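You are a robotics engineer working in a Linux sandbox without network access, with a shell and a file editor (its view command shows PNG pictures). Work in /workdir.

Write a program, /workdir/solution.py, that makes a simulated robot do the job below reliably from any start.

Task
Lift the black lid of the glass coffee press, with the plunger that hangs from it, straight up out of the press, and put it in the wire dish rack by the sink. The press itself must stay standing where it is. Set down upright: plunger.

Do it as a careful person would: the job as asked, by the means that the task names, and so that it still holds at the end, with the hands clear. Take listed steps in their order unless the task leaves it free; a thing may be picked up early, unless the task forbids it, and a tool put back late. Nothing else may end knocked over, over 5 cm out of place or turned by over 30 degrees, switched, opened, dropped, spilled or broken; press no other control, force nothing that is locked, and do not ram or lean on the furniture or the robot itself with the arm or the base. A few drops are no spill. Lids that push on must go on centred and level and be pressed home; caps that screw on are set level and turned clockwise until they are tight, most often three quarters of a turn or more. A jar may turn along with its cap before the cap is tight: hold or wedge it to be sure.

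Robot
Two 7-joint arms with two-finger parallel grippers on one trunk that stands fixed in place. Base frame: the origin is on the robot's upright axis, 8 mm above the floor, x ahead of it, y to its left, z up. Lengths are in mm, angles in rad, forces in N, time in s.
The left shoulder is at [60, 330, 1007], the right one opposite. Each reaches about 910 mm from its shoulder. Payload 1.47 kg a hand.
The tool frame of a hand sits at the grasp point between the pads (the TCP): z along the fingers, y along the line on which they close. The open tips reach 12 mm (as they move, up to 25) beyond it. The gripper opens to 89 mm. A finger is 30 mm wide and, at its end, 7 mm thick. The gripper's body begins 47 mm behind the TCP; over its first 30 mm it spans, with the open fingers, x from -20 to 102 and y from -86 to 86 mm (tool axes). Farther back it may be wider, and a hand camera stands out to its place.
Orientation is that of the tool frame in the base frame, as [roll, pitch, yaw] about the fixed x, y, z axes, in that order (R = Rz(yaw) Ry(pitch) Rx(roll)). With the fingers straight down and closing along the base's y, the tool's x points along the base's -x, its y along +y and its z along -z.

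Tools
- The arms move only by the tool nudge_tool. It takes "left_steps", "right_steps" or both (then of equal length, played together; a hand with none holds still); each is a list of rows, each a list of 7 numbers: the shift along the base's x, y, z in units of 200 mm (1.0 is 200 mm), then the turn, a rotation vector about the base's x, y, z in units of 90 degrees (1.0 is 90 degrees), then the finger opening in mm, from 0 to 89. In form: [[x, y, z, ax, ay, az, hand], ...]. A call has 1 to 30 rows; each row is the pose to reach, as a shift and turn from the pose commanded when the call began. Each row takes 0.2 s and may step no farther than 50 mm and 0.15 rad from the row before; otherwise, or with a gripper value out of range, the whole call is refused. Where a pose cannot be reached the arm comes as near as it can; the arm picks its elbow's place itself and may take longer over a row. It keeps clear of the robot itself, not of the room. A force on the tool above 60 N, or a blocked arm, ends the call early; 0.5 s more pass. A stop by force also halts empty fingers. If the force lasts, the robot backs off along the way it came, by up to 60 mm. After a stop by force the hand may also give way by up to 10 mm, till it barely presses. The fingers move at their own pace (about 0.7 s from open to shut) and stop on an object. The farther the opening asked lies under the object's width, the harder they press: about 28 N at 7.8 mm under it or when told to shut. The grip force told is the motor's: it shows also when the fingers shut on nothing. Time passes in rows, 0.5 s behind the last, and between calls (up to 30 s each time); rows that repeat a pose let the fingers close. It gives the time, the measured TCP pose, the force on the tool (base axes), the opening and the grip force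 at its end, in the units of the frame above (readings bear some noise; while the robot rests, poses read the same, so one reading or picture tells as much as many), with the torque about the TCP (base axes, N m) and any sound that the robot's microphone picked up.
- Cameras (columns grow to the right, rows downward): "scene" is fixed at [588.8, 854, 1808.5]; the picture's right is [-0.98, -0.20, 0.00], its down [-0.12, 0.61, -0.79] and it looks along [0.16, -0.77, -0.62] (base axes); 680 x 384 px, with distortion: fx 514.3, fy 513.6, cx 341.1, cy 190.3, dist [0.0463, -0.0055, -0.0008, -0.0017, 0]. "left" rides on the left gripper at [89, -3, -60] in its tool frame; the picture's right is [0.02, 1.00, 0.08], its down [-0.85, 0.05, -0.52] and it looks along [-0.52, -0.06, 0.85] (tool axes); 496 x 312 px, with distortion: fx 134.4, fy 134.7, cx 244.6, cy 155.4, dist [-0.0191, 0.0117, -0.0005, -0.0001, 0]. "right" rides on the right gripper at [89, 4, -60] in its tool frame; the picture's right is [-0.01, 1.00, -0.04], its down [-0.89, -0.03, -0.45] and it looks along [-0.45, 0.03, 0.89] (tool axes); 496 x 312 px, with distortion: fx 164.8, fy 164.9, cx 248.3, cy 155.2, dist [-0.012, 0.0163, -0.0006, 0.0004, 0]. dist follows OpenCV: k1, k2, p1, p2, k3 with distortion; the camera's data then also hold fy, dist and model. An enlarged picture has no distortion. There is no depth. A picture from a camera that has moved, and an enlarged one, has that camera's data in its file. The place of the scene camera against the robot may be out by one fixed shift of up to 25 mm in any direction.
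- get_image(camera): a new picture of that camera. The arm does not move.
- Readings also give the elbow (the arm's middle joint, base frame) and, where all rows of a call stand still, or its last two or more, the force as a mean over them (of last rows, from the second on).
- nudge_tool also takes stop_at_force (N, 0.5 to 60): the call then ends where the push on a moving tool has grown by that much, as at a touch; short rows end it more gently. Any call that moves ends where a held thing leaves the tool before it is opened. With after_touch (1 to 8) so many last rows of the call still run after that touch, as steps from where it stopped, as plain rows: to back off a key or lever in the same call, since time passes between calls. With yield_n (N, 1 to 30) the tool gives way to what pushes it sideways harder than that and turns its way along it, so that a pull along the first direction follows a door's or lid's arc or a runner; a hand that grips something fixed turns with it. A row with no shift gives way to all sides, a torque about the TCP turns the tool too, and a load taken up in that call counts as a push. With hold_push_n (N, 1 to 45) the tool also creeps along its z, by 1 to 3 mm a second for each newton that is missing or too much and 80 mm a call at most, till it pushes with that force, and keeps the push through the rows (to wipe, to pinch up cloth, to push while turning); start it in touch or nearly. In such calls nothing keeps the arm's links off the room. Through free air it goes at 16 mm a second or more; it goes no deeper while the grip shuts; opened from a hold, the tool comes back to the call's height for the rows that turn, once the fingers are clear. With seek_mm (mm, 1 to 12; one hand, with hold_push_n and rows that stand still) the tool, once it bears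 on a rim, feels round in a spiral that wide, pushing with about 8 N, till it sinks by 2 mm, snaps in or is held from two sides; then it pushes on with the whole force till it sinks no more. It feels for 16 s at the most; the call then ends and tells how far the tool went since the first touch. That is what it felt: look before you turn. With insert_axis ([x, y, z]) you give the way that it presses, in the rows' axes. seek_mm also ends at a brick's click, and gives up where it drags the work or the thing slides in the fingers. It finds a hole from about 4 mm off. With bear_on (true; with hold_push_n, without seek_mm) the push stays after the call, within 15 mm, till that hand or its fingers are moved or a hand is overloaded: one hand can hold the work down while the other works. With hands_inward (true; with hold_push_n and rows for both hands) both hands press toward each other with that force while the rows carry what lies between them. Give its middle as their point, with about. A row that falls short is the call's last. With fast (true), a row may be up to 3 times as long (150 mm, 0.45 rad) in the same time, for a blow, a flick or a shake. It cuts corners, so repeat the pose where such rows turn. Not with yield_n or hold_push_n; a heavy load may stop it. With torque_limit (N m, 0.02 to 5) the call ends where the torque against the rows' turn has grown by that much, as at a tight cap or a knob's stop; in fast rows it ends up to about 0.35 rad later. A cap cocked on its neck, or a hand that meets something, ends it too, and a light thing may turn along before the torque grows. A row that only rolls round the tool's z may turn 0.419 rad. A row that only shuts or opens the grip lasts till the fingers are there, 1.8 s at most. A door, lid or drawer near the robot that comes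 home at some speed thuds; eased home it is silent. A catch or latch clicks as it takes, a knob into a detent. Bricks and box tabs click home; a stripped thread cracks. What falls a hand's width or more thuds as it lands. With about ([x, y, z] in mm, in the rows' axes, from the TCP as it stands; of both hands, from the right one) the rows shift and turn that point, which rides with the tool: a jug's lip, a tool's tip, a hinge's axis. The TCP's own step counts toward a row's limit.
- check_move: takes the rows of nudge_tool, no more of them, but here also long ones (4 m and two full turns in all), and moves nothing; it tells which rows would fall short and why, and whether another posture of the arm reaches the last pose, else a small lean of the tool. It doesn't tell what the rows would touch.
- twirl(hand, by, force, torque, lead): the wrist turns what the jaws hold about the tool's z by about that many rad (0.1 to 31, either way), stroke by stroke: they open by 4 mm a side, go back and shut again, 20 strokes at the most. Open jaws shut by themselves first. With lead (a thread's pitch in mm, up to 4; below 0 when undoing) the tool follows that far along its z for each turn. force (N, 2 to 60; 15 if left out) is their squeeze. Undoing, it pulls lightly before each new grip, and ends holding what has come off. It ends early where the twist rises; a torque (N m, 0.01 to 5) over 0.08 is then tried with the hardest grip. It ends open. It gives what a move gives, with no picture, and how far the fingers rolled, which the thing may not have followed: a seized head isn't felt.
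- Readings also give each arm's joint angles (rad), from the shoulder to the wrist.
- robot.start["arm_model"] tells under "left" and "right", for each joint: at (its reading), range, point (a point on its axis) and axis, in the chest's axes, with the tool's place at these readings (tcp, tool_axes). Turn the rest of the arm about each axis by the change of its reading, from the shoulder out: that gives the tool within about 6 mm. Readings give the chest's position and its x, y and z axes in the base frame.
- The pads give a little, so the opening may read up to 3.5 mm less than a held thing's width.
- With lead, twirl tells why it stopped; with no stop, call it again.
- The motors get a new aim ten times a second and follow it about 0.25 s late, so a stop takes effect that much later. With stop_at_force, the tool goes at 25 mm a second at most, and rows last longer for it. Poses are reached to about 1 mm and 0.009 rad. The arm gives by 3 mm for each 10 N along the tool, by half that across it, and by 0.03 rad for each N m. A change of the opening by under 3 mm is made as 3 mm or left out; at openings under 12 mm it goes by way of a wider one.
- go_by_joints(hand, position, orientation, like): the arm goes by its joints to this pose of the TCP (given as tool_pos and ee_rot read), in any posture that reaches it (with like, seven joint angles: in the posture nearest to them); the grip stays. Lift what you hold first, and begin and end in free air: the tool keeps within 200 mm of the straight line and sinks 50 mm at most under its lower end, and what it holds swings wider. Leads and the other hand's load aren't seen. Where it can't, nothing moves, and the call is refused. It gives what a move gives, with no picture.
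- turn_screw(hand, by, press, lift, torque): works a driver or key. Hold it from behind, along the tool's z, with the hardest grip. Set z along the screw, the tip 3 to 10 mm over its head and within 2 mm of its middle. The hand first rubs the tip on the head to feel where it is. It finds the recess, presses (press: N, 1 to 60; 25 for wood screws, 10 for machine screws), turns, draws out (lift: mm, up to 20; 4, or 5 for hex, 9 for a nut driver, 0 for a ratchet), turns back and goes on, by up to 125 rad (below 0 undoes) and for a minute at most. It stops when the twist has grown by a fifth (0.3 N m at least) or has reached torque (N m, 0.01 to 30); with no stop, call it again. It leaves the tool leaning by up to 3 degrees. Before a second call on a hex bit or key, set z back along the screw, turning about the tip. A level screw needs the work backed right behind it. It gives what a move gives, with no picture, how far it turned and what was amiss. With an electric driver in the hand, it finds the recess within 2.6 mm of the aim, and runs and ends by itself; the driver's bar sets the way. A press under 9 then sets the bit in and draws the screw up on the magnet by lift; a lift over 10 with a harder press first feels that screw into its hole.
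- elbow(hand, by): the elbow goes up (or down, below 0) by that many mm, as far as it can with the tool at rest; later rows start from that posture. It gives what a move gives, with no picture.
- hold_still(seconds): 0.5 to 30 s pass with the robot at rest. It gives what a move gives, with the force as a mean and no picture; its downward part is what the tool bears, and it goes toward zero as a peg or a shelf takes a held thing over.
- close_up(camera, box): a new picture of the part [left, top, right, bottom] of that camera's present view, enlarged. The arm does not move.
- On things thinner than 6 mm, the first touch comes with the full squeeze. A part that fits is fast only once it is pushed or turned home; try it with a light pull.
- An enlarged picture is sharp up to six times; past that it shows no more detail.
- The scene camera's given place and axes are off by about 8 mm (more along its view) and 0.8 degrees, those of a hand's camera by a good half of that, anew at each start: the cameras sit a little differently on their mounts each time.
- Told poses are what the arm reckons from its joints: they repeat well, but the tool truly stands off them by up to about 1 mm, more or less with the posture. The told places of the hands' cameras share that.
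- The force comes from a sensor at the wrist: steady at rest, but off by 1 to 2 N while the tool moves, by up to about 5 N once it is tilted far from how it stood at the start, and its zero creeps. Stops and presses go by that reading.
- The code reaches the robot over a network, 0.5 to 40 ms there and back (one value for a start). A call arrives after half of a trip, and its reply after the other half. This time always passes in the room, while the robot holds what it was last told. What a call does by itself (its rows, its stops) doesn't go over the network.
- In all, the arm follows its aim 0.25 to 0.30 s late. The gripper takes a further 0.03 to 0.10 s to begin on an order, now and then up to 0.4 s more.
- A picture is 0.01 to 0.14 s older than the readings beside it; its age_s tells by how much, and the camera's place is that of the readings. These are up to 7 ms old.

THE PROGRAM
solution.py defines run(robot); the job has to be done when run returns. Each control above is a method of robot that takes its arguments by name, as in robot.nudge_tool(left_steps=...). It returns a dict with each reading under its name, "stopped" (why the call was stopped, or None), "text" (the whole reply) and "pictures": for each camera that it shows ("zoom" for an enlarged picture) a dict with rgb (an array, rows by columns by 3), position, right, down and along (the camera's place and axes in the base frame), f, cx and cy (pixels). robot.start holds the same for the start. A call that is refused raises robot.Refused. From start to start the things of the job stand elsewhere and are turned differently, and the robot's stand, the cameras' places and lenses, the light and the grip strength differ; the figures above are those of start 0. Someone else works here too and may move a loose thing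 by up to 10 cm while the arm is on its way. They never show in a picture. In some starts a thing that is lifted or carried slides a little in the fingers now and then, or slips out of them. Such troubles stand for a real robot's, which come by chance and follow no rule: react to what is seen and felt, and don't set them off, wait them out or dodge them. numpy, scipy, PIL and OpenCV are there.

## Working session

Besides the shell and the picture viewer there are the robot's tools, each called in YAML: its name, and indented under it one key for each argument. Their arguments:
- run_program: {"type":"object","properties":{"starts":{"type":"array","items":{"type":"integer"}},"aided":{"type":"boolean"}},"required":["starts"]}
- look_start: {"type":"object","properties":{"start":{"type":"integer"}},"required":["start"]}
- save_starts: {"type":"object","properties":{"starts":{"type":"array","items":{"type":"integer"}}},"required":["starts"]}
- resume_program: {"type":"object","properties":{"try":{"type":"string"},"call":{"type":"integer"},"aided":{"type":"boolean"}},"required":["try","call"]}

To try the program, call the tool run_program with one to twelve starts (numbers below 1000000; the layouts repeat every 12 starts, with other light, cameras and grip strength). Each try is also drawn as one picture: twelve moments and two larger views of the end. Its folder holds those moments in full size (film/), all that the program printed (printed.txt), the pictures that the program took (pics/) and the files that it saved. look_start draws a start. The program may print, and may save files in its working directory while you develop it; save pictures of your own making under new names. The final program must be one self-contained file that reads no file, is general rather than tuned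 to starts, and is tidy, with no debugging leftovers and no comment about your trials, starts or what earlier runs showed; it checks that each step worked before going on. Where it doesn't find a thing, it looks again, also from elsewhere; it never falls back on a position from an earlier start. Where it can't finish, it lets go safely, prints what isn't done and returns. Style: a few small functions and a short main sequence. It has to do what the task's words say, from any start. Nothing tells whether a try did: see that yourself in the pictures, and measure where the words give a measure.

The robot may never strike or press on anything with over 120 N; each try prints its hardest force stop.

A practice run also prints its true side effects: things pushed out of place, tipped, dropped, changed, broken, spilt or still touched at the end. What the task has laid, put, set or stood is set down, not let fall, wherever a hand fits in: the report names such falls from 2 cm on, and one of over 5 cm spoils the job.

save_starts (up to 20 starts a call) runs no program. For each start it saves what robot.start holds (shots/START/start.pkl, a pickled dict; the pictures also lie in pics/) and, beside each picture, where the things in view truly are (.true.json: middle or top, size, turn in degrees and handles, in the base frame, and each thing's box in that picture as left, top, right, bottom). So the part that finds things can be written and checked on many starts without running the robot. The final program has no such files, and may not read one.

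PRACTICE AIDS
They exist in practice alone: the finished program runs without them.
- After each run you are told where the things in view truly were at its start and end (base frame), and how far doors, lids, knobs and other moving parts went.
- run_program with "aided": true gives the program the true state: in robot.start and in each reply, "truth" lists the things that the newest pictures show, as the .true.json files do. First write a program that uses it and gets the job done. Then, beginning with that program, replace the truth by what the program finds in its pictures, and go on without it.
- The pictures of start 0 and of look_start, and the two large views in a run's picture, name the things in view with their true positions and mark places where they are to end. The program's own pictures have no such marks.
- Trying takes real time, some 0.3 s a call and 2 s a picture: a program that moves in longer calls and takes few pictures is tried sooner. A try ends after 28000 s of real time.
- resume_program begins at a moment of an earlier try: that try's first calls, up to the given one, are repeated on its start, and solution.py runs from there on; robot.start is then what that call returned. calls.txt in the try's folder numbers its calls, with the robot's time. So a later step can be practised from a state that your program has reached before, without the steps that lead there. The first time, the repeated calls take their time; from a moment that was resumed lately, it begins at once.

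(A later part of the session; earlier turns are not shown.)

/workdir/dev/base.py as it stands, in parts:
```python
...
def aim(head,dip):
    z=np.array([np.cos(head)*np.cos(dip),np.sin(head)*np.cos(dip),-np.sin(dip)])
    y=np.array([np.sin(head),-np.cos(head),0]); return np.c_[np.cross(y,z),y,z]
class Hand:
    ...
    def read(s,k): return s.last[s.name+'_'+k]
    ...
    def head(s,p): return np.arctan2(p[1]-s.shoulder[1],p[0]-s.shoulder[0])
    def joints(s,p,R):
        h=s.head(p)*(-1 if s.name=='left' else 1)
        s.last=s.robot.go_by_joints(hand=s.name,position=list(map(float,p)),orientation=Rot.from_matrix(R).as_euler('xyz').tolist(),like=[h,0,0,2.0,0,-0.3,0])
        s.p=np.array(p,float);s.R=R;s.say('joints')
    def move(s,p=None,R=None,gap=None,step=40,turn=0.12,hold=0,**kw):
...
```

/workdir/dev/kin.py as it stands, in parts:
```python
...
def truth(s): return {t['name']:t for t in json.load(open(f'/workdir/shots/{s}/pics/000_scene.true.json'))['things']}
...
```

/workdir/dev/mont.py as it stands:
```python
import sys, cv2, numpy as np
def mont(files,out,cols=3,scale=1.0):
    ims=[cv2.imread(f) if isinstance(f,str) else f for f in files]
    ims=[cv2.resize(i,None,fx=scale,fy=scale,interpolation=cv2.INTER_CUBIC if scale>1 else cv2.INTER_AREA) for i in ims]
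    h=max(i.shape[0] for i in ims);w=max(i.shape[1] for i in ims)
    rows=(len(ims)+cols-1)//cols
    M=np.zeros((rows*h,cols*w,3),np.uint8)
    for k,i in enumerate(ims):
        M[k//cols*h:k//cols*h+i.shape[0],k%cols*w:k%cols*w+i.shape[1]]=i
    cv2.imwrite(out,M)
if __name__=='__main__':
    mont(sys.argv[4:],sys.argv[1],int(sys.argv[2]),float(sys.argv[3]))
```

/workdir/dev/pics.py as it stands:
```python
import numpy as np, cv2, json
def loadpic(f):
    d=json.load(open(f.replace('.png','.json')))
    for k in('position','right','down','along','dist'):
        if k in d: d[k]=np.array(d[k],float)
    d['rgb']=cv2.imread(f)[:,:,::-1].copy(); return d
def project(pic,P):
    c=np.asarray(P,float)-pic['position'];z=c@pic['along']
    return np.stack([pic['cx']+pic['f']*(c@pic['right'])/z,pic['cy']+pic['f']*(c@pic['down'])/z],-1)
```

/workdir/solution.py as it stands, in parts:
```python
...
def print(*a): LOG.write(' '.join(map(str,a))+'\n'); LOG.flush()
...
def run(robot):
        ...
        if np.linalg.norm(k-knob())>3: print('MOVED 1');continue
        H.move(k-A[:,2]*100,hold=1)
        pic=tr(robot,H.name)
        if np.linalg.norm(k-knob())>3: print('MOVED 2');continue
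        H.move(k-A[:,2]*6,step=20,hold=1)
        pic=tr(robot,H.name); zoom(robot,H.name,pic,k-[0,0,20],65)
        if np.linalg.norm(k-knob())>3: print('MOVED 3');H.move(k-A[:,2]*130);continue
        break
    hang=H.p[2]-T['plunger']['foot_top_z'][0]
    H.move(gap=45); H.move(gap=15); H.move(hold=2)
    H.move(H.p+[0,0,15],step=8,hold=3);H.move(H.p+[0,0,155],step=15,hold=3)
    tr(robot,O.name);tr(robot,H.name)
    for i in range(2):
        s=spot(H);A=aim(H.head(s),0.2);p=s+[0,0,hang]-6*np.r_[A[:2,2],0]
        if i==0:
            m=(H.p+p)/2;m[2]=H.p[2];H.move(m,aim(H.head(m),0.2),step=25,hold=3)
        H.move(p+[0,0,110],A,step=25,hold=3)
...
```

View /workdir/runs/005_start1/film.png

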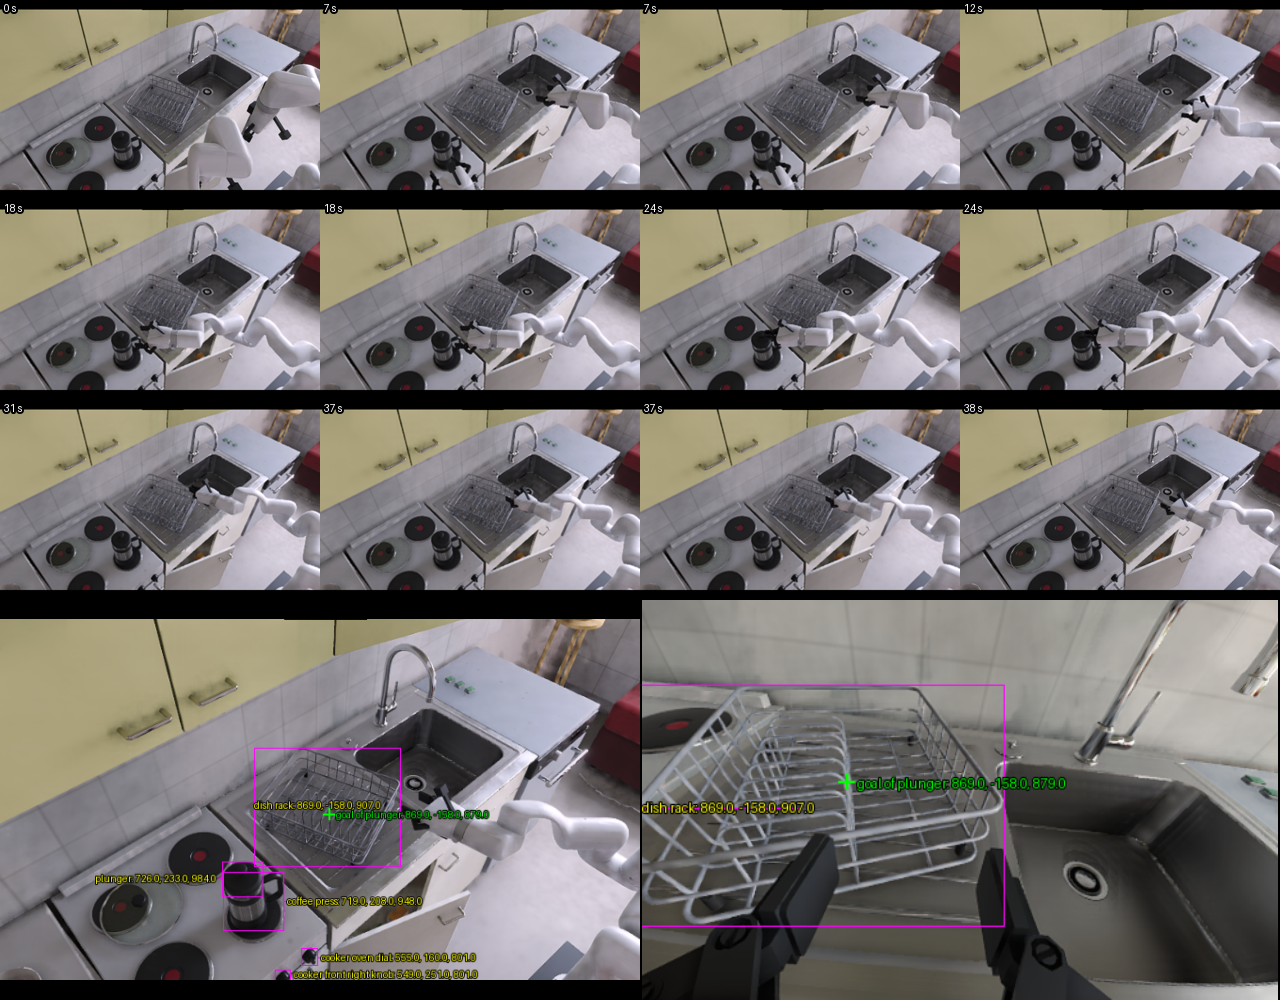

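```bash
cd /workdir && sed -n 14,22p runs/005_start1/calls.txt | cut -c1-200; cp solution.py dev/aided1.py; cat dev/base.py > solution.py; cat >> solution.py <<'E'
def run(robot):
    H=Hand(robot,'right') if 'right_tool_pos' in robot.start else None
    if H is None:
        robot.start.update(robot.hold_still(seconds=0.5)); H=Hand(robot,'right')
    print(H.read('joint angles'))
    d=(np.array([721.5,229.2,1070.2])-H.p)/200
    r=robot.check_move(right_steps=[[*map(float,d),0,0,0,89],[*map(float,d+[0,0,0.8]),0,0,0,89]]); print({k:v for k,v in r.items() if k not in('truth',)})
    H.move([721.5,229.2,1070.2],step=20,hold=1); print(H.last['text'][-900:]); print(H.last.keys())
E
```

```text
14 16.6 s get_image
15 16.6 s close_up
16 18.0 s nudge_tool
17 18.0 s get_image
18 19.3 s nudge_tool
19 19.3 s get_image
20 19.4 s close_up
21 20.5 s nudge_tool
22 21.6 s nudge_tool
```

resume_program:
  try: "005_start1"
  call: 15

```text
start 1: the program ran to its end; ended at 18 s after 2 calls; force stops 0; side effects: none; picture: runs/006_start1/film.png
truly, at the start (base frame, mm): plunger middle [726.0, 233.0, 984.0], turned -105.0 degrees; dish rack middle [871.0, -155.0, 907.0], turned 26.0 degrees; coffee press middle [719.0, 208.0, 948.0], turned -105.0 degrees
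truly, at the end (base frame, mm): plunger middle [726.0, 233.0, 984.0], turned -105.0 degrees; dish rack middle [871.0, -155.0, 907.0], turned 26.0 degrees; coffee press middle [719.0, 208.0, 948.0], turned -105.0 degrees; cooker back left knob middle [536.0, 433.0, 801.0], turned to 180.0 degrees (shut 180.0, open 0.0); cooker oven dial middle [555.0, 160.0, 801.0], turned to -0.0 degrees (shut 0.0, open 260.0); cooker front right knob middle [549.0, 251.0, 801.0], turned to 180.0 degrees (shut 180.0, open 0.0); cooker back right knob middle [543.0, 342.0, 801.0], turned to 180.0 degrees (shut 180.0, open 0.0); cooker front left knob middle [530.0, 524.0, 801.0], turned to 180.0 degrees (shut 180.0, open 0.0); pot lid middle [920.0, 445.0, 887.0], turned -122.0 degrees
truly, parts that move: cooker back right knob turns from 180 (shut) to 0 (open) degrees: 180 at the start, 180 to 180 on the way, 180 at the end; cooker front right knob turns from 180 (shut) to 0 (open) degrees: 180 at the start, 180 to 180 on the way, 180 at the end; cooker back left knob turns from 180 (shut) to 0 (open) degrees: 180 at the start, 180 to 180 on the way, 180 at the end; cooker oven dial turns from 0 (shut) to 260 (open) degrees: -0 at the start, -0 to -0 on the way, -0 at the end; cooker front left knob turns from 180 (shut) to 0 (open) degrees: 180 at the start, 180 to 180 on the way, 180 at the end
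[2.82, -1.902, -1.304, 1.801, -2.822, 0.853, 0.925]
{'stopped': None, 'text': 'right hand would fall short: row 1, 2 (row 1: joint 1 at its end (1 is at the shoulder); short by 44.0 mm and 0.0 rad; another posture of the arm reaches the last pose)', 'right hand would fall short': 'row 1, 2 (row 1: joint 1 at its end (1 is at the shoulder); short by 44.0 mm and 0.0 rad; another posture of the arm reaches the last pose)', 'pictures': {}}
right move t 18.4 aim [ 721.5  229.2 1070.2] at [692.3, 203.8, 1051.1] F [-0.8, 0.2, 0.2] T [-0.02, -0.02, -0.08] gap 88.8 0.0 None
 18.4
left_tool_pos: [500.2, 419.9, 1080.1]
left_ee_rot: [3.14, -1.473, -0.595]
left_force: [1.4, -2.6, -1.8]
left_ft_torque: [-0.04, -0.14, 0.18]
left_finger_gap: 88.8
left_grip_force: 0.2
left_joint angles: [0.093, 0.361, -0.962, 2.32, -1.347, -1.653, 0.644]
left_elbow: [195.0, 361.0, 1269.9]
right_tool_pos: [692.3, 203.8, 1051.1]
right_ee_rot: [3.129, -1.37, 0.714]
right_force: [-0.8, 0.2, 0.2]
right_ft_torque: [-0.02, -0.02, -0.08]
right_finger_gap: 88.8
right_grip_force: 0.0
right_joint angles: [3.061, -1.503, -1.496, 1.295, -2.58, 0.59, 1.08]
right_elbow: [355.1, -301.2, 1030.9]
right hand out of reach, approached as far as the arm can: row 5 (row 5: joint 1 at its end (1 is at the shoulder); short by 5.0 mm and 0.0 rad)
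right joints allow a turn about the tool's z of: [1.92, -4.189]
chest position: [0.1, -0.0, 1006.9]
chest axes: [[1.0, 0.0, 0.0], [0.0, 1.0, 0.0], [0.0, 0.0, 1.0]]
dict_keys(['stopped', 'text', 't', 'left_tool_pos', 'left_ee_rot', 'left_force', 'left_ft_torque', 'left_finger_gap', 'left_grip_force', 'left_joint angles', 'left_elbow', 'right_tool_pos', 'right_ee_rot', 'right_force', 'right_ft_torque', 'right_finger_gap', 'right_grip_force', 'right_joint angles', 'right_elbow', 'right hand out of reach, approached as far as the arm can', "right joints allow a turn about the tool's z of", 'chest position', 'chest axes', 'pictures'])
```

```bash
cd /workdir && ls runs/005_start3/pics/*.png | xargs -n1 basename | tr '\n' ' '; python3 dev/mont.py dev/m1.png 5 0.8 $(ls runs/005_start3/pics/*.png | grep -v 000_)
```

```text
000_left.png 000_right.png 000_scene.png 002_right.png 003_zoom.png 007_left.png 008_zoom.png 010_right.png 011_zoom.png 012_zoom.png 016_left.png 017_zoom.png 019_left.png 021_left.png 022_zoom.png 030_right.png 031_left.png 034_left.png 035_right.png 037_zoom.png 043_left.png 044_right.png 045_zoom.png 
```

View /workdir/dev/m1.png

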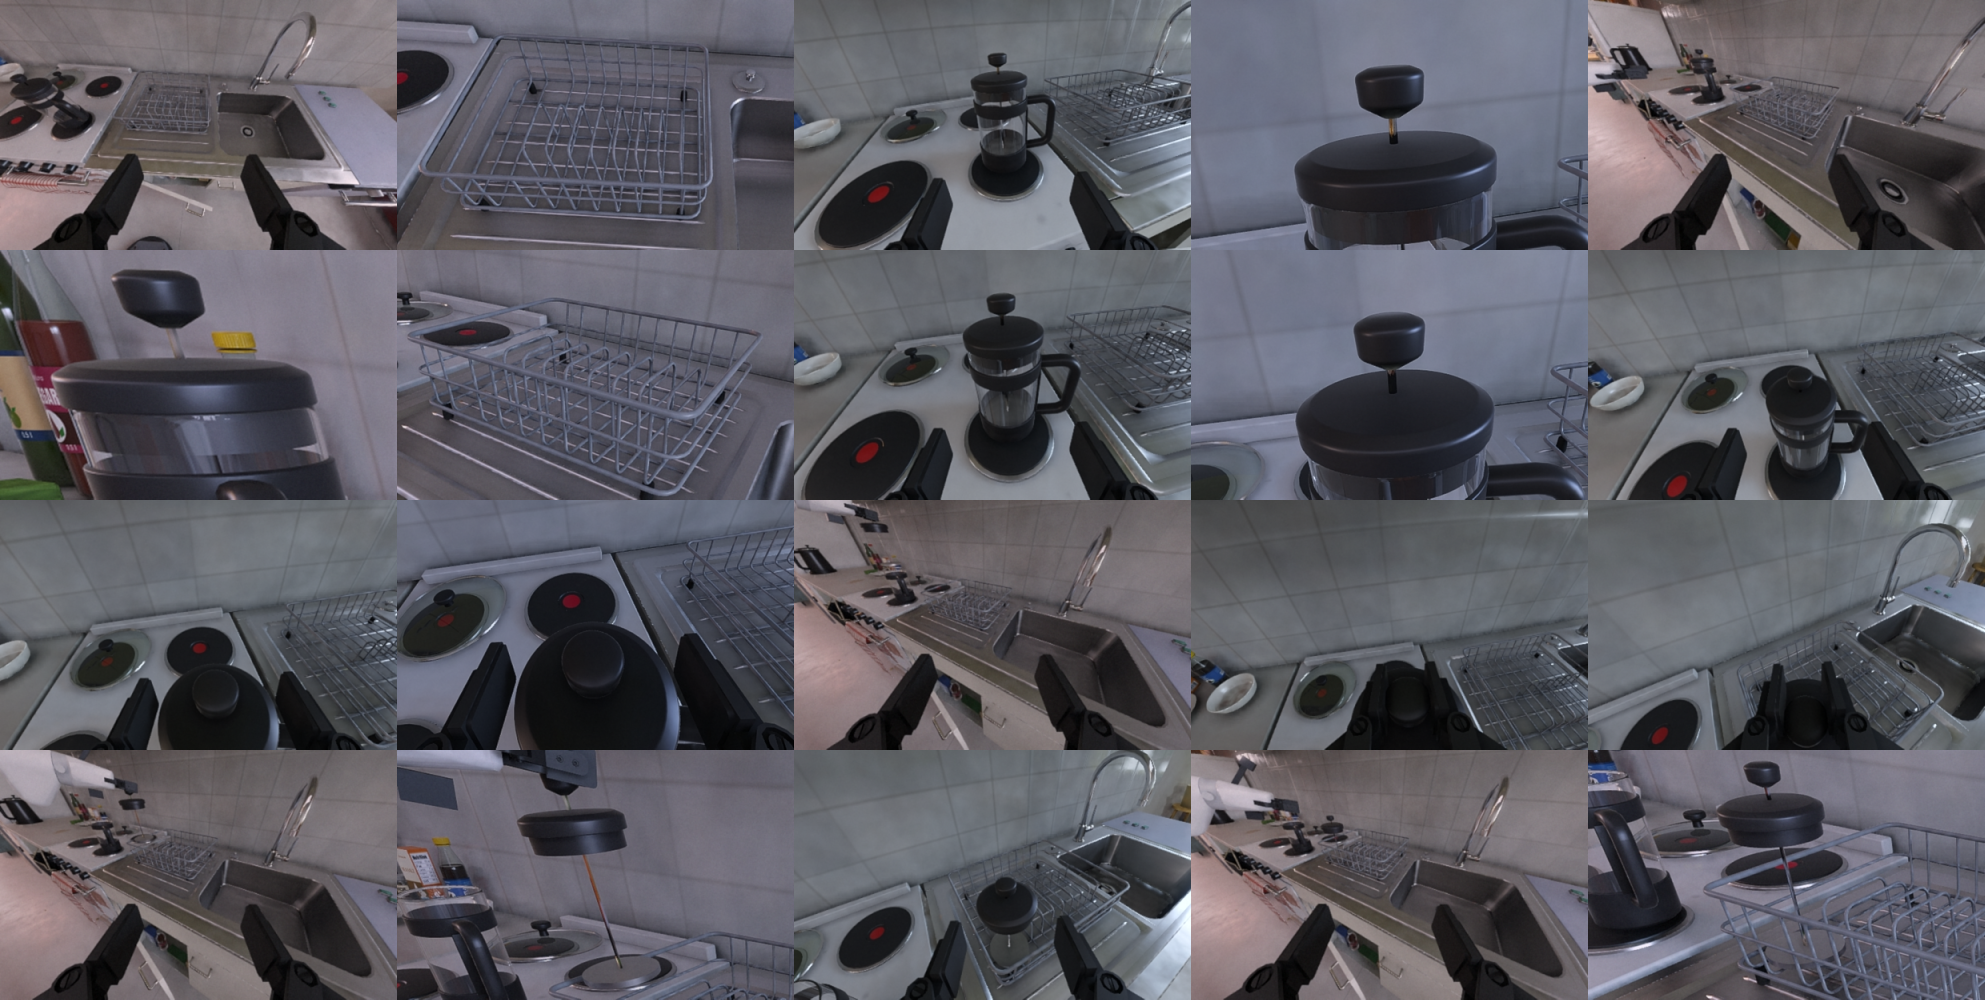

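```bash
cd /workdir && cat > dev/prof.py <<'E'
import sys; sys.path.insert(0,'dev')
from pics import *; from mont import mont
ims=[]
s=196/190
for f,top in(('011',[739,307,1085]),('037',[789,29,1186]),('045',[789,29,1076])):
    p=loadpic(f'runs/005_start3/pics/{f}_zoom.png');top=np.array(top,float)
    d=top-p['position'];e=np.array([d[1],-d[0],0]);e/=np.linalg.norm(e)
    X,Y=np.meshgrid(np.arange(-65,65,.25),np.arange(-15,205,.25))
    P=top+s*X[...,None]*e-s*Y[...,None]*[0,0,1]
    uv=project(p,P).astype(np.float32)
    im=cv2.remap(p['rgb'][:,:,::-1],uv[...,0],uv[...,1],cv2.INTER_CUBIC); im=cv2.convertScaleAbs(im,alpha=2)
    for t in range(-60,61,10):
        for u in range(0,201,10):
            cv2.circle(im,(int((t+65)*4),int((u+15)*4)),2 if t==0 or u%50==0 else 1,(0,0,255),-1)
    ims.append(im)
# fingers in the tool plane x=15
fs=[]
for st,f,pos,hd,dp in((3,'007_left',[540,330,1010],-.15,.05),(3,'002_right',[540,-250,1200],.16,.45),(4,'002_right',[540,-250,1200],.16,.45),(5,'002_right',[540,-250,1200],.16,.45)):
    from kin import aim
    p=loadpic(f'runs/005_start{st}/pics/{f}.png');K=np.array([[p['f'],0,p['cx']],[0,p['fy'],p['cy']],[0,0,1]]);K2=K.copy();K2[1,1]=p['f']
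    rgb=cv2.undistort(p['rgb'],K,p['dist'],None,K2)
    Y,Z=np.meshgrid(np.arange(-75,75,.25),np.arange(25,-30,-.25))
    P=np.stack([0*Y+15,Y,Z],-1)@aim(hd,dp).T+pos
    uv=project(p,P).astype(np.float32)
    im=cv2.remap(rgb[:,:,::-1],uv[...,0],uv[...,1],cv2.INTER_CUBIC); im=cv2.convertScaleAbs(im,alpha=2)
    for t in range(-70,71,10):
        for u in range(-20,21,10): cv2.circle(im,(int((t+75)*4),int((25-u)*4)),2 if t*u==0 else 1,(0,0,255),-1)
    fs.append(im)
ims.append(np.vstack(fs))
cv2.imwrite('dev/m1.png',np.hstack(ims[:2]+ims[3:]))
E
python3 dev/prof.py
```

```text
(no output)
```

View /workdir/dev/m1.png

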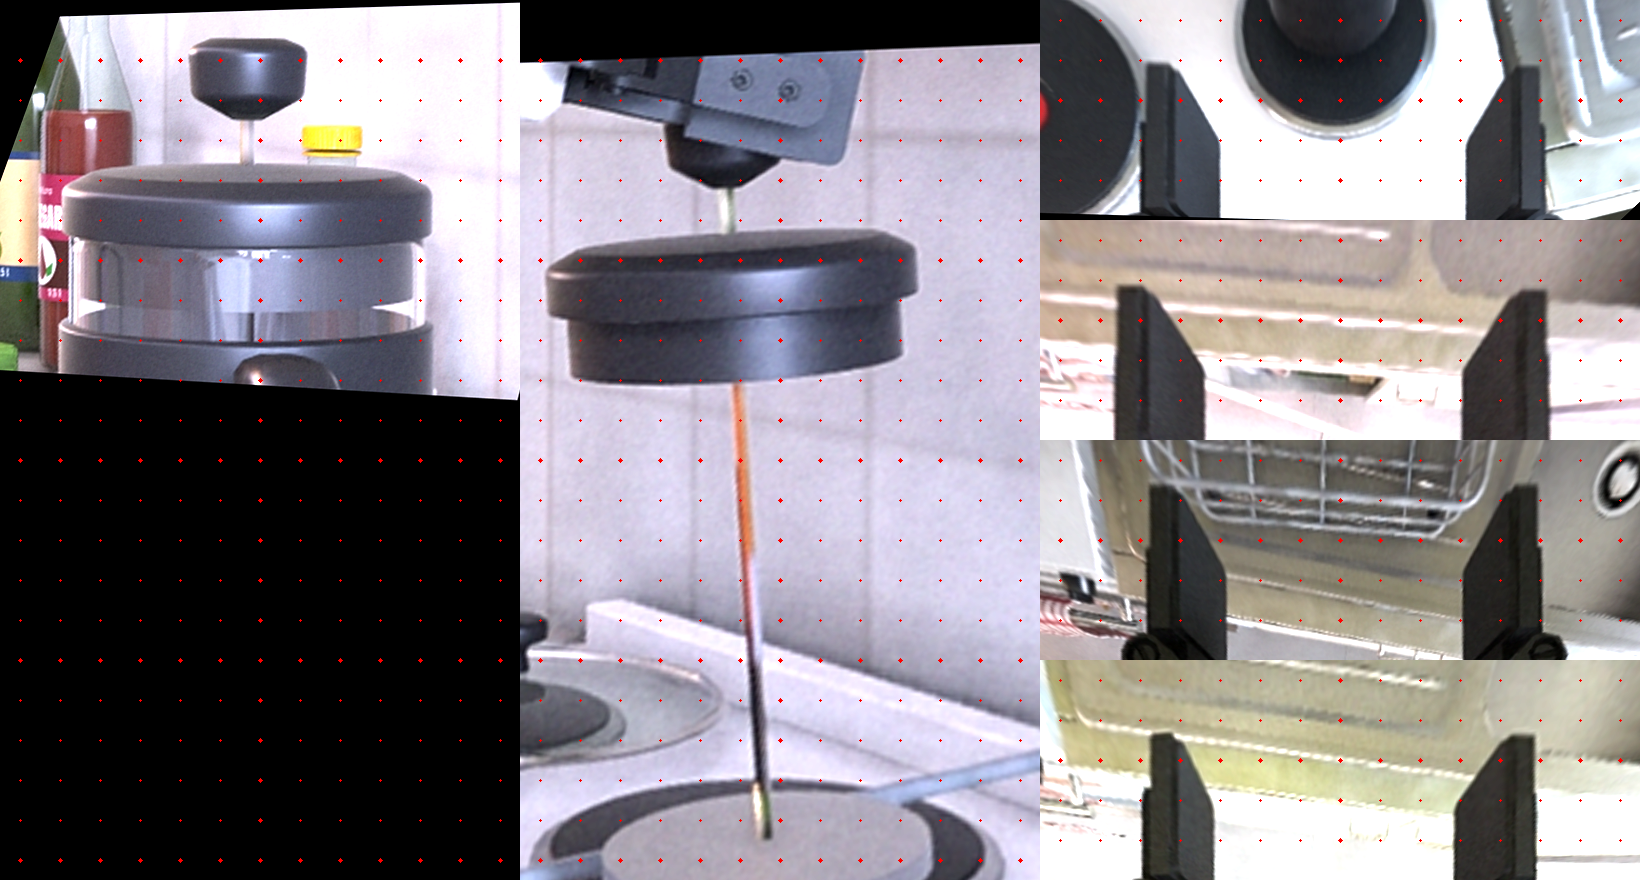

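```bash
cd /workdir && for s in 0 2 3 4 5 6 8 9 10 11 19; do echo "== $s"; tail -n +12 runs/005_start$s/log.txt | python3 -c "
import sys,re
out=[];at=None
for l in sys.stdin:
    if 'TRUTH left' in l:
        m=re.search(r\"'plunger', (\[.*?\]), (\d+)\",l);c=eval(m.group(1));out.append('rel %s tilt %s Fz %s gap %s'%([round(a-b) for a,b in zip(c,at)],m.group(2),F[2],g))
    elif l.startswith('left move'):
        at=eval(re.search(r' at (\[.*?\])',l).group(1));F=eval(re.search(r' F (\[.*?\])',l).group(1));g=re.search(r'gap (\S+ \S+)',l).group(1)
print(' | '.join(out))
"; done; tail -n +14 runs/005_start3/log.txt | cut -c1-150
```

```text
== 0
== 2
== 3
== 4
== 5
== 6
== 8
== 9
== 10
== 11
== 19
   TRUTH left [('plunger', [739.0, 307.0, 987.0], 0, -100.0), ('dish rack', [887.0, -81.0, 911.0], 0, 97.0), ('coffee press', [735.0, 282.0, 951.0], 0
left move t 18.6 aim [ 733.1  307.2 1074.2] at [732.9, 307.4, 1073.9] F [-0.2, 0.5, -0.2] T [-0.03, -0.03, -0.07] gap 44.9 0.1 None
left move t 19.6 aim [ 733.1  307.2 1074.2] at [732.9, 307.4, 1073.9] F [-0.2, 0.3, -0.1] T [-0.02, -0.01, -0.05] gap 30.0 25.6 None
left move t 20.7 aim [ 733.1  307.2 1074.2] at [732.9, 307.4, 1073.9] F [-0.3, 0.4, -0.2] T [-0.03, -0.02, -0.07] gap 30.0 25.6 None
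left move t 22.3 aim [ 733.1  307.2 1089.2] at [733.0, 307.3, 1088.9] F [0.0, 0.5, -1.3] T [-0.03, 0.01, -0.08] gap 30.0 25.6 None
left move t 25.6 aim [ 733.1  307.2 1244.2] at [733.1, 307.5, 1244.3] F [0.1, 0.3, -1.1] T [-0.03, 0.03, -0.05] gap 29.5 25.9 None
   TRUTH right [('plunger', [738.0, 307.0, 1152.0], 1, -100.0), ('dish rack', [887.0, -81.0, 911.0], 0, 97.0), ('coffee press', [735.0, 282.0, 951.0],
   TRUTH left [('plunger', [738.0, 307.0, 1152.0], 1, -100.0), ('dish rack', [887.0, -81.0, 911.0], 0, 97.0), ('coffee press', [735.0, 282.0, 951.0], 
left move t 28.1 aim [ 757.9  168.6 1244.2] at [758.0, 168.9, 1243.7] F [-0.1, 0.7, -0.9] T [-0.03, 0.06, -0.11] gap 29.5 25.7 None
left move t 30.6 aim [ 782.6   30.  1175.2] at [782.1, 30.1, 1174.7] F [0.0, 0.5, -1.4] T [-0.04, -0.02, -0.08] gap 29.5 26.2 None
   TRUTH left [('plunger', [783.0, 30.0, 1071.0], 4, -121.0), ('dish rack', [887.0, -81.0, 911.0], 0, 97.0), ('coffee press', [735.0, 282.0, 951.0], 0
   TRUTH right [('plunger', [783.0, 30.0, 1071.0], 4, -121.0), ('dish rack', [887.0, -81.0, 911.0], 0, 97.0), ('coffee press', [735.0, 282.0, 951.0], 
left move t 35.3 aim [ 782.6   30.  1055.2] at [782.2, 29.6, 1083.5] F [-0.1, 0.3, 0.4] T [-0.03, 0.05, -0.04] gap 29.5 25.6 stopped in row 17 (left h
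left move t 36.4 aim [ 782.2   29.6 1083.5] at [782.3, 29.7, 1083.5] F [-0.1, 0.2, 0.2] T [-0.04, 0.04, -0.03] gap 29.5 26.2 None
left move t 37.6 aim [ 782.2   29.6 1083.5] at [782.3, 29.7, 1083.5] F [-0.1, 0.5, 0.3] T [-0.02, 0.03, -0.07] gap 69.1 0.1 None
left move t 38.7 aim [ 682.6   70.8 1115.4] at [682.9, 71.4, 1114.8] F [0.0, 0.3, -0.4] T [-0.03, -0.04, -0.05] gap 69.1 0.1 None
   TRUTH left [('plunger', [789.0, 29.0, 978.0], 0, -123.0), ('dish rack', [887.0, -81.0, 911.0], 0, 97.0), ('coffee press', [735.0, 282.0, 951.0], 0,
   TRUTH right [('plunger', [789.0, 29.0, 978.0], 0, -123.0), ('dish rack', [887.0, -81.0, 911.0], 0, 97.0), ('coffee press', [735.0, 282.0, 951.0], 0Traceback (most recent call last):
  File "<string>", line 6, in <module>
    m=re.search(r"'plunger', (\[.*?\]), (\d+)",l);c=eval(m.group(1));out.append('rel %s tilt %s Fz %s gap %s'%([round(a-b) for a,b in zip(c,at)],m.group(2),F[2],g))
                                                                                                                                      ~~~^^^^^^
TypeError: 'NoneType' object is not iterable
Traceback (most recent call last):
  File "<string>", line 6, in <module>
    m=re.search(r"'plunger', (\[.*?\]), (\d+)",l);c=eval(m.group(1));out.append('rel %s tilt %s Fz %s gap %s'%([round(a-b) for a,b in zip(c,at)],m.group(2),F[2],g))
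                                                                                                                                      ~~~^^^^^^
TypeError: 'NoneType' object is not iterable
Traceback (most recent call last):
  File "<string>", line 6, in <module>
    m=re.search(r"'plunger', (\[.*?\]), (\d+)",l);c=eval(m.group(1));out.append('rel %s tilt %s Fz %s gap %s'%([round(a-b) for a,b in zip(c,at)],m.group(2),F[2],g))
                                                                                                                                      ~~~^^^^^^
TypeError: 'NoneType' object is not iterable
Traceback (most recent call last):
  File "<string>", line 6, in <module>
    m=re.search(r"'plunger', (\[.*?\]), (\d+)",l);c=eval(m.group(1));out.append('rel %s tilt %s Fz %s gap %s'%([round(a-b) for a,b in zip(c,at)],m.group(2),F[2],g))
                                                                                                                                      ~~~^^^^^^
TypeError: 'NoneType' object is not iterable
Traceback (most recent call last):
  File "<string>", line 6, in <module>
    m=re.search(r"'plunger', (\[.*?\]), (\d+)",l);c=eval(m.group(1));out.append('rel %s tilt %s Fz %s gap %s'%([round(a-b) for a,b in zip(c,at)],m.group(2),F[2],g))
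                                                                                                                                      ~~~^^^^^^
TypeError: 'NoneType' object is not iterable
Traceback (most recent call last):
  File "<string>", line 6, in <module>
    m=re.search(r"'plunger', (\[.*?\]), (\d+)",l);c=eval(m.group(1));out.append('rel %s tilt %s Fz %s gap %s'%([round(a-b) for a,b in zip(c,at)],m.group(2),F[2],g))
                                                                                                                                      ~~~^^^^^^
TypeError: 'NoneType' object is not iterable
Traceback (most recent call last):
  File "<string>", line 6, in <module>
    m=re.search(r"'plunger', (\[.*?\]), (\d+)",l);c=eval(m.group(1));out.append('rel %s tilt %s Fz %s gap %s'%([round(a-b) for a,b in zip(c,at)],m.group(2),F[2],g))
                                                                                                                                      ~~~^^^^^^
TypeError: 'NoneType' object is not iterable
Traceback (most recent call last):
  File "<string>", line 6, in <module>
    m=re.search(r"'plunger', (\[.*?\]), (\d+)",l);c=eval(m.group(1));out.append('rel %s tilt %s Fz %s gap %s'%([round(a-b) for a,b in zip(c,at)],m.group(2),F[2],g))
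                                                                                                                                      ~~~^^^^^^
TypeError: 'NoneType' object is not iterable
Traceback (most recent call last):
  File "<string>", line 6, in <module>
    m=re.search(r"'plunger', (\[.*?\]), (\d+)",l);c=eval(m.group(1));out.append('rel %s tilt %s Fz %s gap %s'%([round(a-b) for a,b in zip(c,at)],m.group(2),F[2],g))
                                                                                                                                      ~~~^^^^^^
TypeError: 'NoneType' object is not iterable
Traceback (most recent call last):
  File "<string>", line 6, in <module>
    m=re.search(r"'plunger', (\[.*?\]), (\d+)",l);c=eval(m.group(1));out.append('rel %s tilt %s Fz %s gap %s'%([round(a-b) for a,b in zip(c,at)],m.group(2),F[2],g))
                                                                                                                                      ~~~^^^^^^
TypeError: 'NoneType' object is not iterable
Traceback (most recent call last):
  File "<string>", line 6, in <module>
    m=re.search(r"'plunger', (\[.*?\]), (\d+)",l);c=eval(m.group(1));out.append('rel %s tilt %s Fz %s gap %s'%([round(a-b) for a,b in zip(c,at)],m.group(2),F[2],g))
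                                                                                                                                      ~~~^^^^^^
TypeError: 'NoneType' object is not iterable
```

```bash
cd /workdir && cat > dev/rel.py <<'E'
import sys,re
for f in sys.argv[1:]:
  out=[];at=None
  for l in open(f):
    if 'TRUTH left' in l and at and float(g.split()[1])>5:
        m=re.search(r"'plunger', (\[.*?\]), (\d+)",l);c=eval(m.group(1));out.append('%s t%s Fz %s g %s'%([round(a-b) for a,b in zip(c,at)],m.group(2),F[2],g))
    elif l.startswith('left move'):
        at=eval(re.search(r' at (\[.*?\])',l).group(1));F=eval(re.search(r' F (\[.*?\])',l).group(1));g=re.search(r'gap (\S+ \S+)',l).group(1)
  print(f.split('/')[1],' | '.join(out))
E
python3 dev/rel.py runs/005_*/log.txt
```

```text
005_start0 [6, -1, -84] t0 Fz -4.3 g 29.3 28.0 | [5, -4, -83] t0 Fz -4.5 g 29.3 27.5
005_start1 
005_start10 [6, -2, -89] t0 Fz -2.1 g 30.4 28.5 | [5, -3, -89] t0 Fz -1.7 g 30.4 27.7
005_start11 [7, 0, -90] t0 Fz -2.2 g 31.2 22.9 | [6, -2, -91] t1 Fz -2.2 g 31.2 22.8
005_start19 [6, 0, -83] t0 Fz -1.3 g 29.3 23.7 | [5, -2, -83] t0 Fz -1.6 g 29.3 23.8
005_start2 [6, 0, -86] t0 Fz -2.0 g 29.6 27.7 | [7, 2, -92] t4 Fz -2.0 g 29.2 27.8
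005_start3 [5, 0, -92] t1 Fz -1.1 g 29.5 25.9 | [1, 0, -104] t4 Fz -1.4 g 29.5 26.2
005_start4 [5, -1, -91] t0 Fz -3.4 g 30.7 28.6 | [4, -4, -91] t0 Fz -3.4 g 30.7 27.9
005_start5 [6, 3, -85] t0 Fz -1.6 g 29.6 20.0 | [6, -1, -85] t0 Fz -1.7 g 29.6 20.1
005_start6 [6, -1, -87] t0 Fz -0.4 g 30.0 28.0 | [4, -4, -85] t0 Fz -0.8 g 30.0 27.9
005_start8 [6, -1, -84] t0 Fz -1.9 g 28.9 21.1 | [5, -3, -84] t0 Fz -1.9 g 28.9 21.8
005_start9 [6, -1, -87] t0 Fz -1.4 g 30.0 27.4 | [4, -4, -86] t0 Fz -1.8 g 30.0 27.6
```

```bash
cd /workdir && cat > dev/dims.py <<'E'
import sys; sys.path.insert(0,'dev')
from pics import *; from mont import mont; from kin import truth, aim
from scipy.spatial.transform import Rotation as Rot
from scipy.optimize import least_squares
from scipy import ndimage as ni
names='tz ta tb mz ma mb bz ba bb fz fb x0 dx x8 x9 l0 l1 l2 lz y0 y1 y2 y3 dz'.split()
d0=np.array([107.5,177.5,147.5,62,174.5,143,19,172,139,22,136,-148,30.2,115,145,-77,2,100,19,2,14,88,100,97.])
def segs(d):
    g=dict(zip(names,d));S=[]
    for k in 'tmb':
        z,a,b=g[k+'z'],g[k+'a'],g[k+'b']
        for s in(1,-1): S+=[((-150,s*b,z),(150,s*b,z),24),((s*a,-120,z),(s*a,120,z),20)]
    xs=[g['x0']+i*g['dx'] for i in range(8)]
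    for x in xs+[g['x8'],g['x9']]:
        S+=[((x,-g['fb'],g['fz']),(x,g['fb'],g['fz']),16)]+[((x,s*g['fb'],g['fz']),(x,s*g['tb'],g['tz']),5) for s in(1,-1)]
    for k in '012': S+=[((-165,g['l'+k],g['lz']),(165,g['l'+k],g['lz']),24)]
    for x in xs:
        P=[(x,g['y0'],g['fz']),(x,g['y1'],g['dz']),(x,g['y2'],g['dz']),(x,g['y3'],g['fz'])]
        S+=[(P[i],P[i+1],4) for i in range(3)]
    P=[];T=[]
    for a,b,n in S:
        a=np.array(a);b=np.array(b);t=(np.arange(n)+1)/(n+1);P.append(a+t[:,None]*(b-a));T.append(np.tile((b-a)/np.linalg.norm(b-a),(n,1)))
    return np.vstack(P),np.vstack(T)
V=[]
for s in(0,1,2,3,4,5,6,8,9,10,11,19):
    r=truth(s)['dish rack']
    for f in('003','012'):
        p=loadpic(f'runs/005_start{s}/pics/{f}_zoom.png');p['g']=ni.gaussian_filter(np.log(p['rgb'].mean(2)+8),0.7)
        V.append([p,np.r_[r['centre'][:2],r['foot_top_z'][0],0,0,np.radians(r['yaw'])]])
def W(x,P): return P@Rot.from_euler('xyz',x[3:]).as_matrix().T+x[:3]
def resp(p,x,P,T,off):
    uv=project(p,W(x,P));t=project(p,W(x,P+T))-uv;n=t[:,::-1]*[1,-1];n/=np.linalg.norm(n,axis=1)[:,None]
    w=max(1.8,3.2*p['f']/((x[:3]-p['position'])@p['along']))
    def S(o):
        q=uv[:,None]+n[:,None]*(off+o)[None,:,None];return ni.map_coordinates(p['g'],[q[...,1],q[...,0]],order=1,mode='nearest')
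    a,b,c=S(-w),S(0),S(w)
    return uv,n,np.abs(2*b-a-c)-np.abs(a-c)
from scipy.optimize import minimize
d=d0.copy();P,T=segs(d)
for v in V:
    p,x=v;best=None
    for a in np.arange(-12,13,2.):
        for b in np.arange(-12,13,2.):
            y=x.copy();y[:3]+=a*p['right']+b*p['down'];sc=np.clip(resp(p,y,P,T,np.array([-1.,0,1]))[2].max(1),0,.3).mean()
            if best is None or sc>best[0]: best=(sc,y)
    v[1]=best[1]
for it,rng in enumerate((5,5,4,3,3,2,2)):
    P,T=segs(d);M=[]
    for p,x in V:
        off=np.arange(-rng,rng+.1,.25);uv,n,r=resp(p,x,P,T,off);k=r.argmax(1);ok=(r.max(1)>0.12)&(k>0)&(k<len(off)-1)
        M.append((ok,(uv+n*off[k][:,None])[ok],n[ok]))
    def f(z):
        P,T=segs(z[:len(d)]);X=z[len(d):].reshape(-1,6)
        return np.concatenate([((project(v[0],W(x,P[ok]))-q)*n).sum(1) for v,x,(ok,q,n) in zip(V,X,M)]+[0.05*(z[:len(d)]-d0),np.repeat(5*(z[:2]-d0[:2]),200)])
    r=least_squares(f,np.r_[d,np.concatenate([v[1] for v in V])],loss='cauchy',f_scale=rng/4,x_scale='jac',max_nfev=8)
    d=r.x[:len(d)]
    for v,x in zip(V,r.x[len(d):].reshape(-1,6)): v[1]=x
    print(it,np.median(np.abs(r.fun)).round(2))
print(dict(zip(names,d.round(1).tolist())))
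ims=[]
for p,x in V[:4]+V[6:8]:
    im=cv2.resize(p['rgb'][:,:,::-1],None,fx=1.3,fy=1.3,interpolation=cv2.INTER_CUBIC)
    for u in project(p,W(x,segs(d)[0])): cv2.circle(im,tuple(((u+.5)*1.3-.5).round().astype(int).tolist()),1,(0,0,255),-1)
    ims.append(im)
mont(ims,'dev/m1.png',3)
E
time python3 dev/dims.py
```

```text
0 0.98
1 0.91
2 0.75
3 0.55
4 0.52
5 0.38
6 0.35
{'tz': 107.5, 'ta': 177.5, 'tb': 147.0, 'mz': 66.6, 'ma': 175.4, 'mb': 145.2, 'bz': 22.5, 'ba': 171.7, 'bb': 141.5, 'fz': 22.9, 'fb': 139.6, 'x0': -144.8, 'dx': 30.0, 'x8': 115.1, 'x9': 145.2, 'l0': -82.3, 'l1': -3.0, 'l2': 92.9, 'lz': 19.8, 'y0': -5.3, 'y1': -0.6, 'y2': 90.5, 'y3': 92.9, 'dz': 101.0}
real	0m28.647s
user	0m41.257s
sys	0m0.384s
```

View /workdir/dev/m1.png

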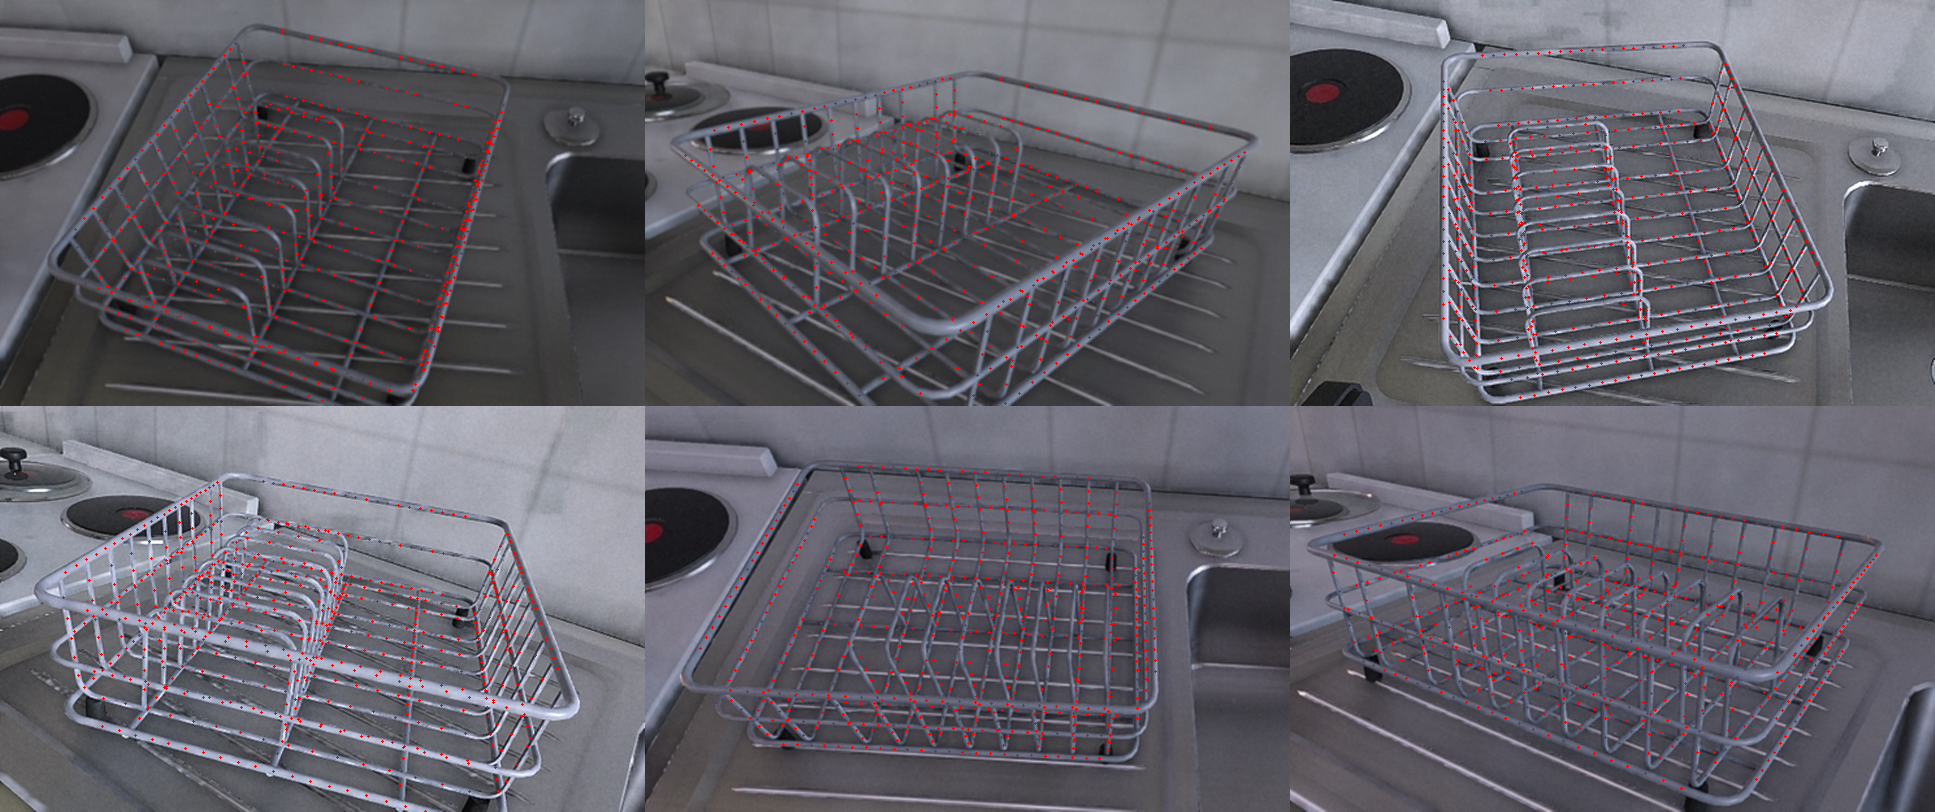

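```bash
cd /workdir && cat >> dev/dims.py <<'E'
ims=[]
for i,xx in((0,-145),(2,-145),(4,-145),(8,65)):
    p,x=V[i]
    Y,Z=np.meshgrid(np.arange(-30,160,.4),np.arange(120,0,-.4))
    uv=project(p,W(x,np.stack([0*Y+xx,Y,Z],-1))).astype(np.float32)
    im=cv2.remap(p['rgb'][:,:,::-1],uv[...,0],uv[...,1],cv2.INTER_CUBIC); im=cv2.normalize(im,None,0,255,cv2.NORM_MINMAX)
    for t in range(-30,160,10):
        for u in range(0,121,10): cv2.circle(im,(int((t+30)*2.5),int((120-u)*2.5)),2 if t%50==0 and u%50==0 else 1,(0,0,255),-1)
    ims.append(im)
mont(ims,'dev/m1.png',2,1.3)
import pickle; pickle.dump([v[1] for v in V],open('dev/rackposes.pkl','wb'))
print(np.degrees([v[1][3:5] for v in V[::2]]).round(2).tolist())
E
python3 dev/dims.py | tail -1
```

```text
[[0.75, 0.31], [-0.42, 0.0], [-0.1, -0.15], [0.25, -0.38], [-0.31, 0.19], [-0.32, 0.35], [-0.02, 0.31], [-0.1, 0.12], [-0.32, -0.23], [-1.57, 0.06], [0.14, 0.07], [-0.35, -0.11]]
```

View /workdir/dev/m1.png

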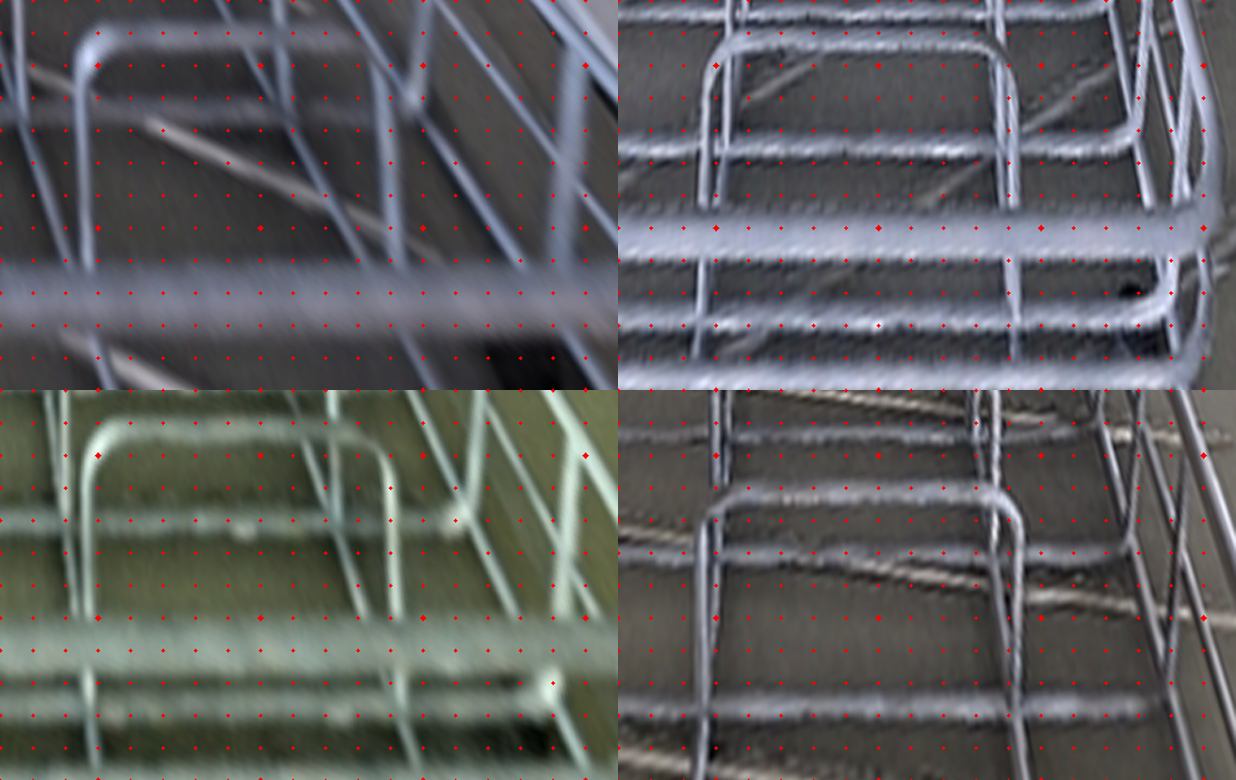

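```bash
cd /workdir && cat dev/base.py > solution.py; cat >> solution.py <<'E'
Hand.say=lambda s,w:None
def tr(robot):
    r=robot.get_image(camera='left')
    return {t['name']:t for t in r['truth']}
def run(robot):
    T={t['name']:t for t in robot.start['truth']}
    k=np.array(T['plunger']['handles'][0])-[0,0,3];rc=np.array(T['dish rack']['centre']);Ry=Rot.from_euler('z',T['dish rack']['yaw'],degrees=True).as_matrix()
    hang=k[2]-T['plunger']['foot_top_z'][0]
    L=Hand(robot,'left')
    L.joints([540,240,1180],aim(L.head(k),0.25))
    z=robot.close_up(camera='left',box=[0,0,496,312]);print(z['text'],{a:b for a,b in z['pictures']['zoom'].items() if a!='rgb'})
    A=aim(L.head(k),0.25)
    L.move(k-A[:,2]*70,A)
    L.move(k,A,step=20,hold=2)
    L.move(gap=15,hold=1)
    L.move(k+[0,0,175],step=20)
    p=rc+Ry@[120,50,0];p[2]=L.p[2];L.move(p,aim(L.head(p),0.25));print(L.read('joint angles'))
    for loc in [(x,45) for x in(116,113,110,107,126,129,132,135)]+[(30,y) for y in(-50,-47,-44,-41,-94,-98,-102)]+[(-40,45),(95,-60)]:
        p=rc+Ry@[*loc,0]
        L.move([p[0],p[1],rc[2]+55+hang+12],aim(L.head(p),0.25),step=25,hold=3)
        L.move([p[0],p[1],rc[2]-55+20+hang],step=5,stop_at_force=1.5)
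        t=tr(robot);c=Ry.T@(np.array(t['plunger']['centre'])-t['dish rack']['centre'])
        print(loc,'foot',round(L.read('tool_pos')[2]-hang-rc[2]+55),c[:2].round(),t['plunger']['tilt'],t['dish rack']['centre'],L.read('force'))
        if loc!=(95,-60): L.move([p[0],p[1],rc[2]+55+hang+12])
    L.move(gap=70); L.move(L.p-L.R[:,2]*80+[0,0,20]); print(tr(robot)['plunger'])
E
```

```text
(no output)
```

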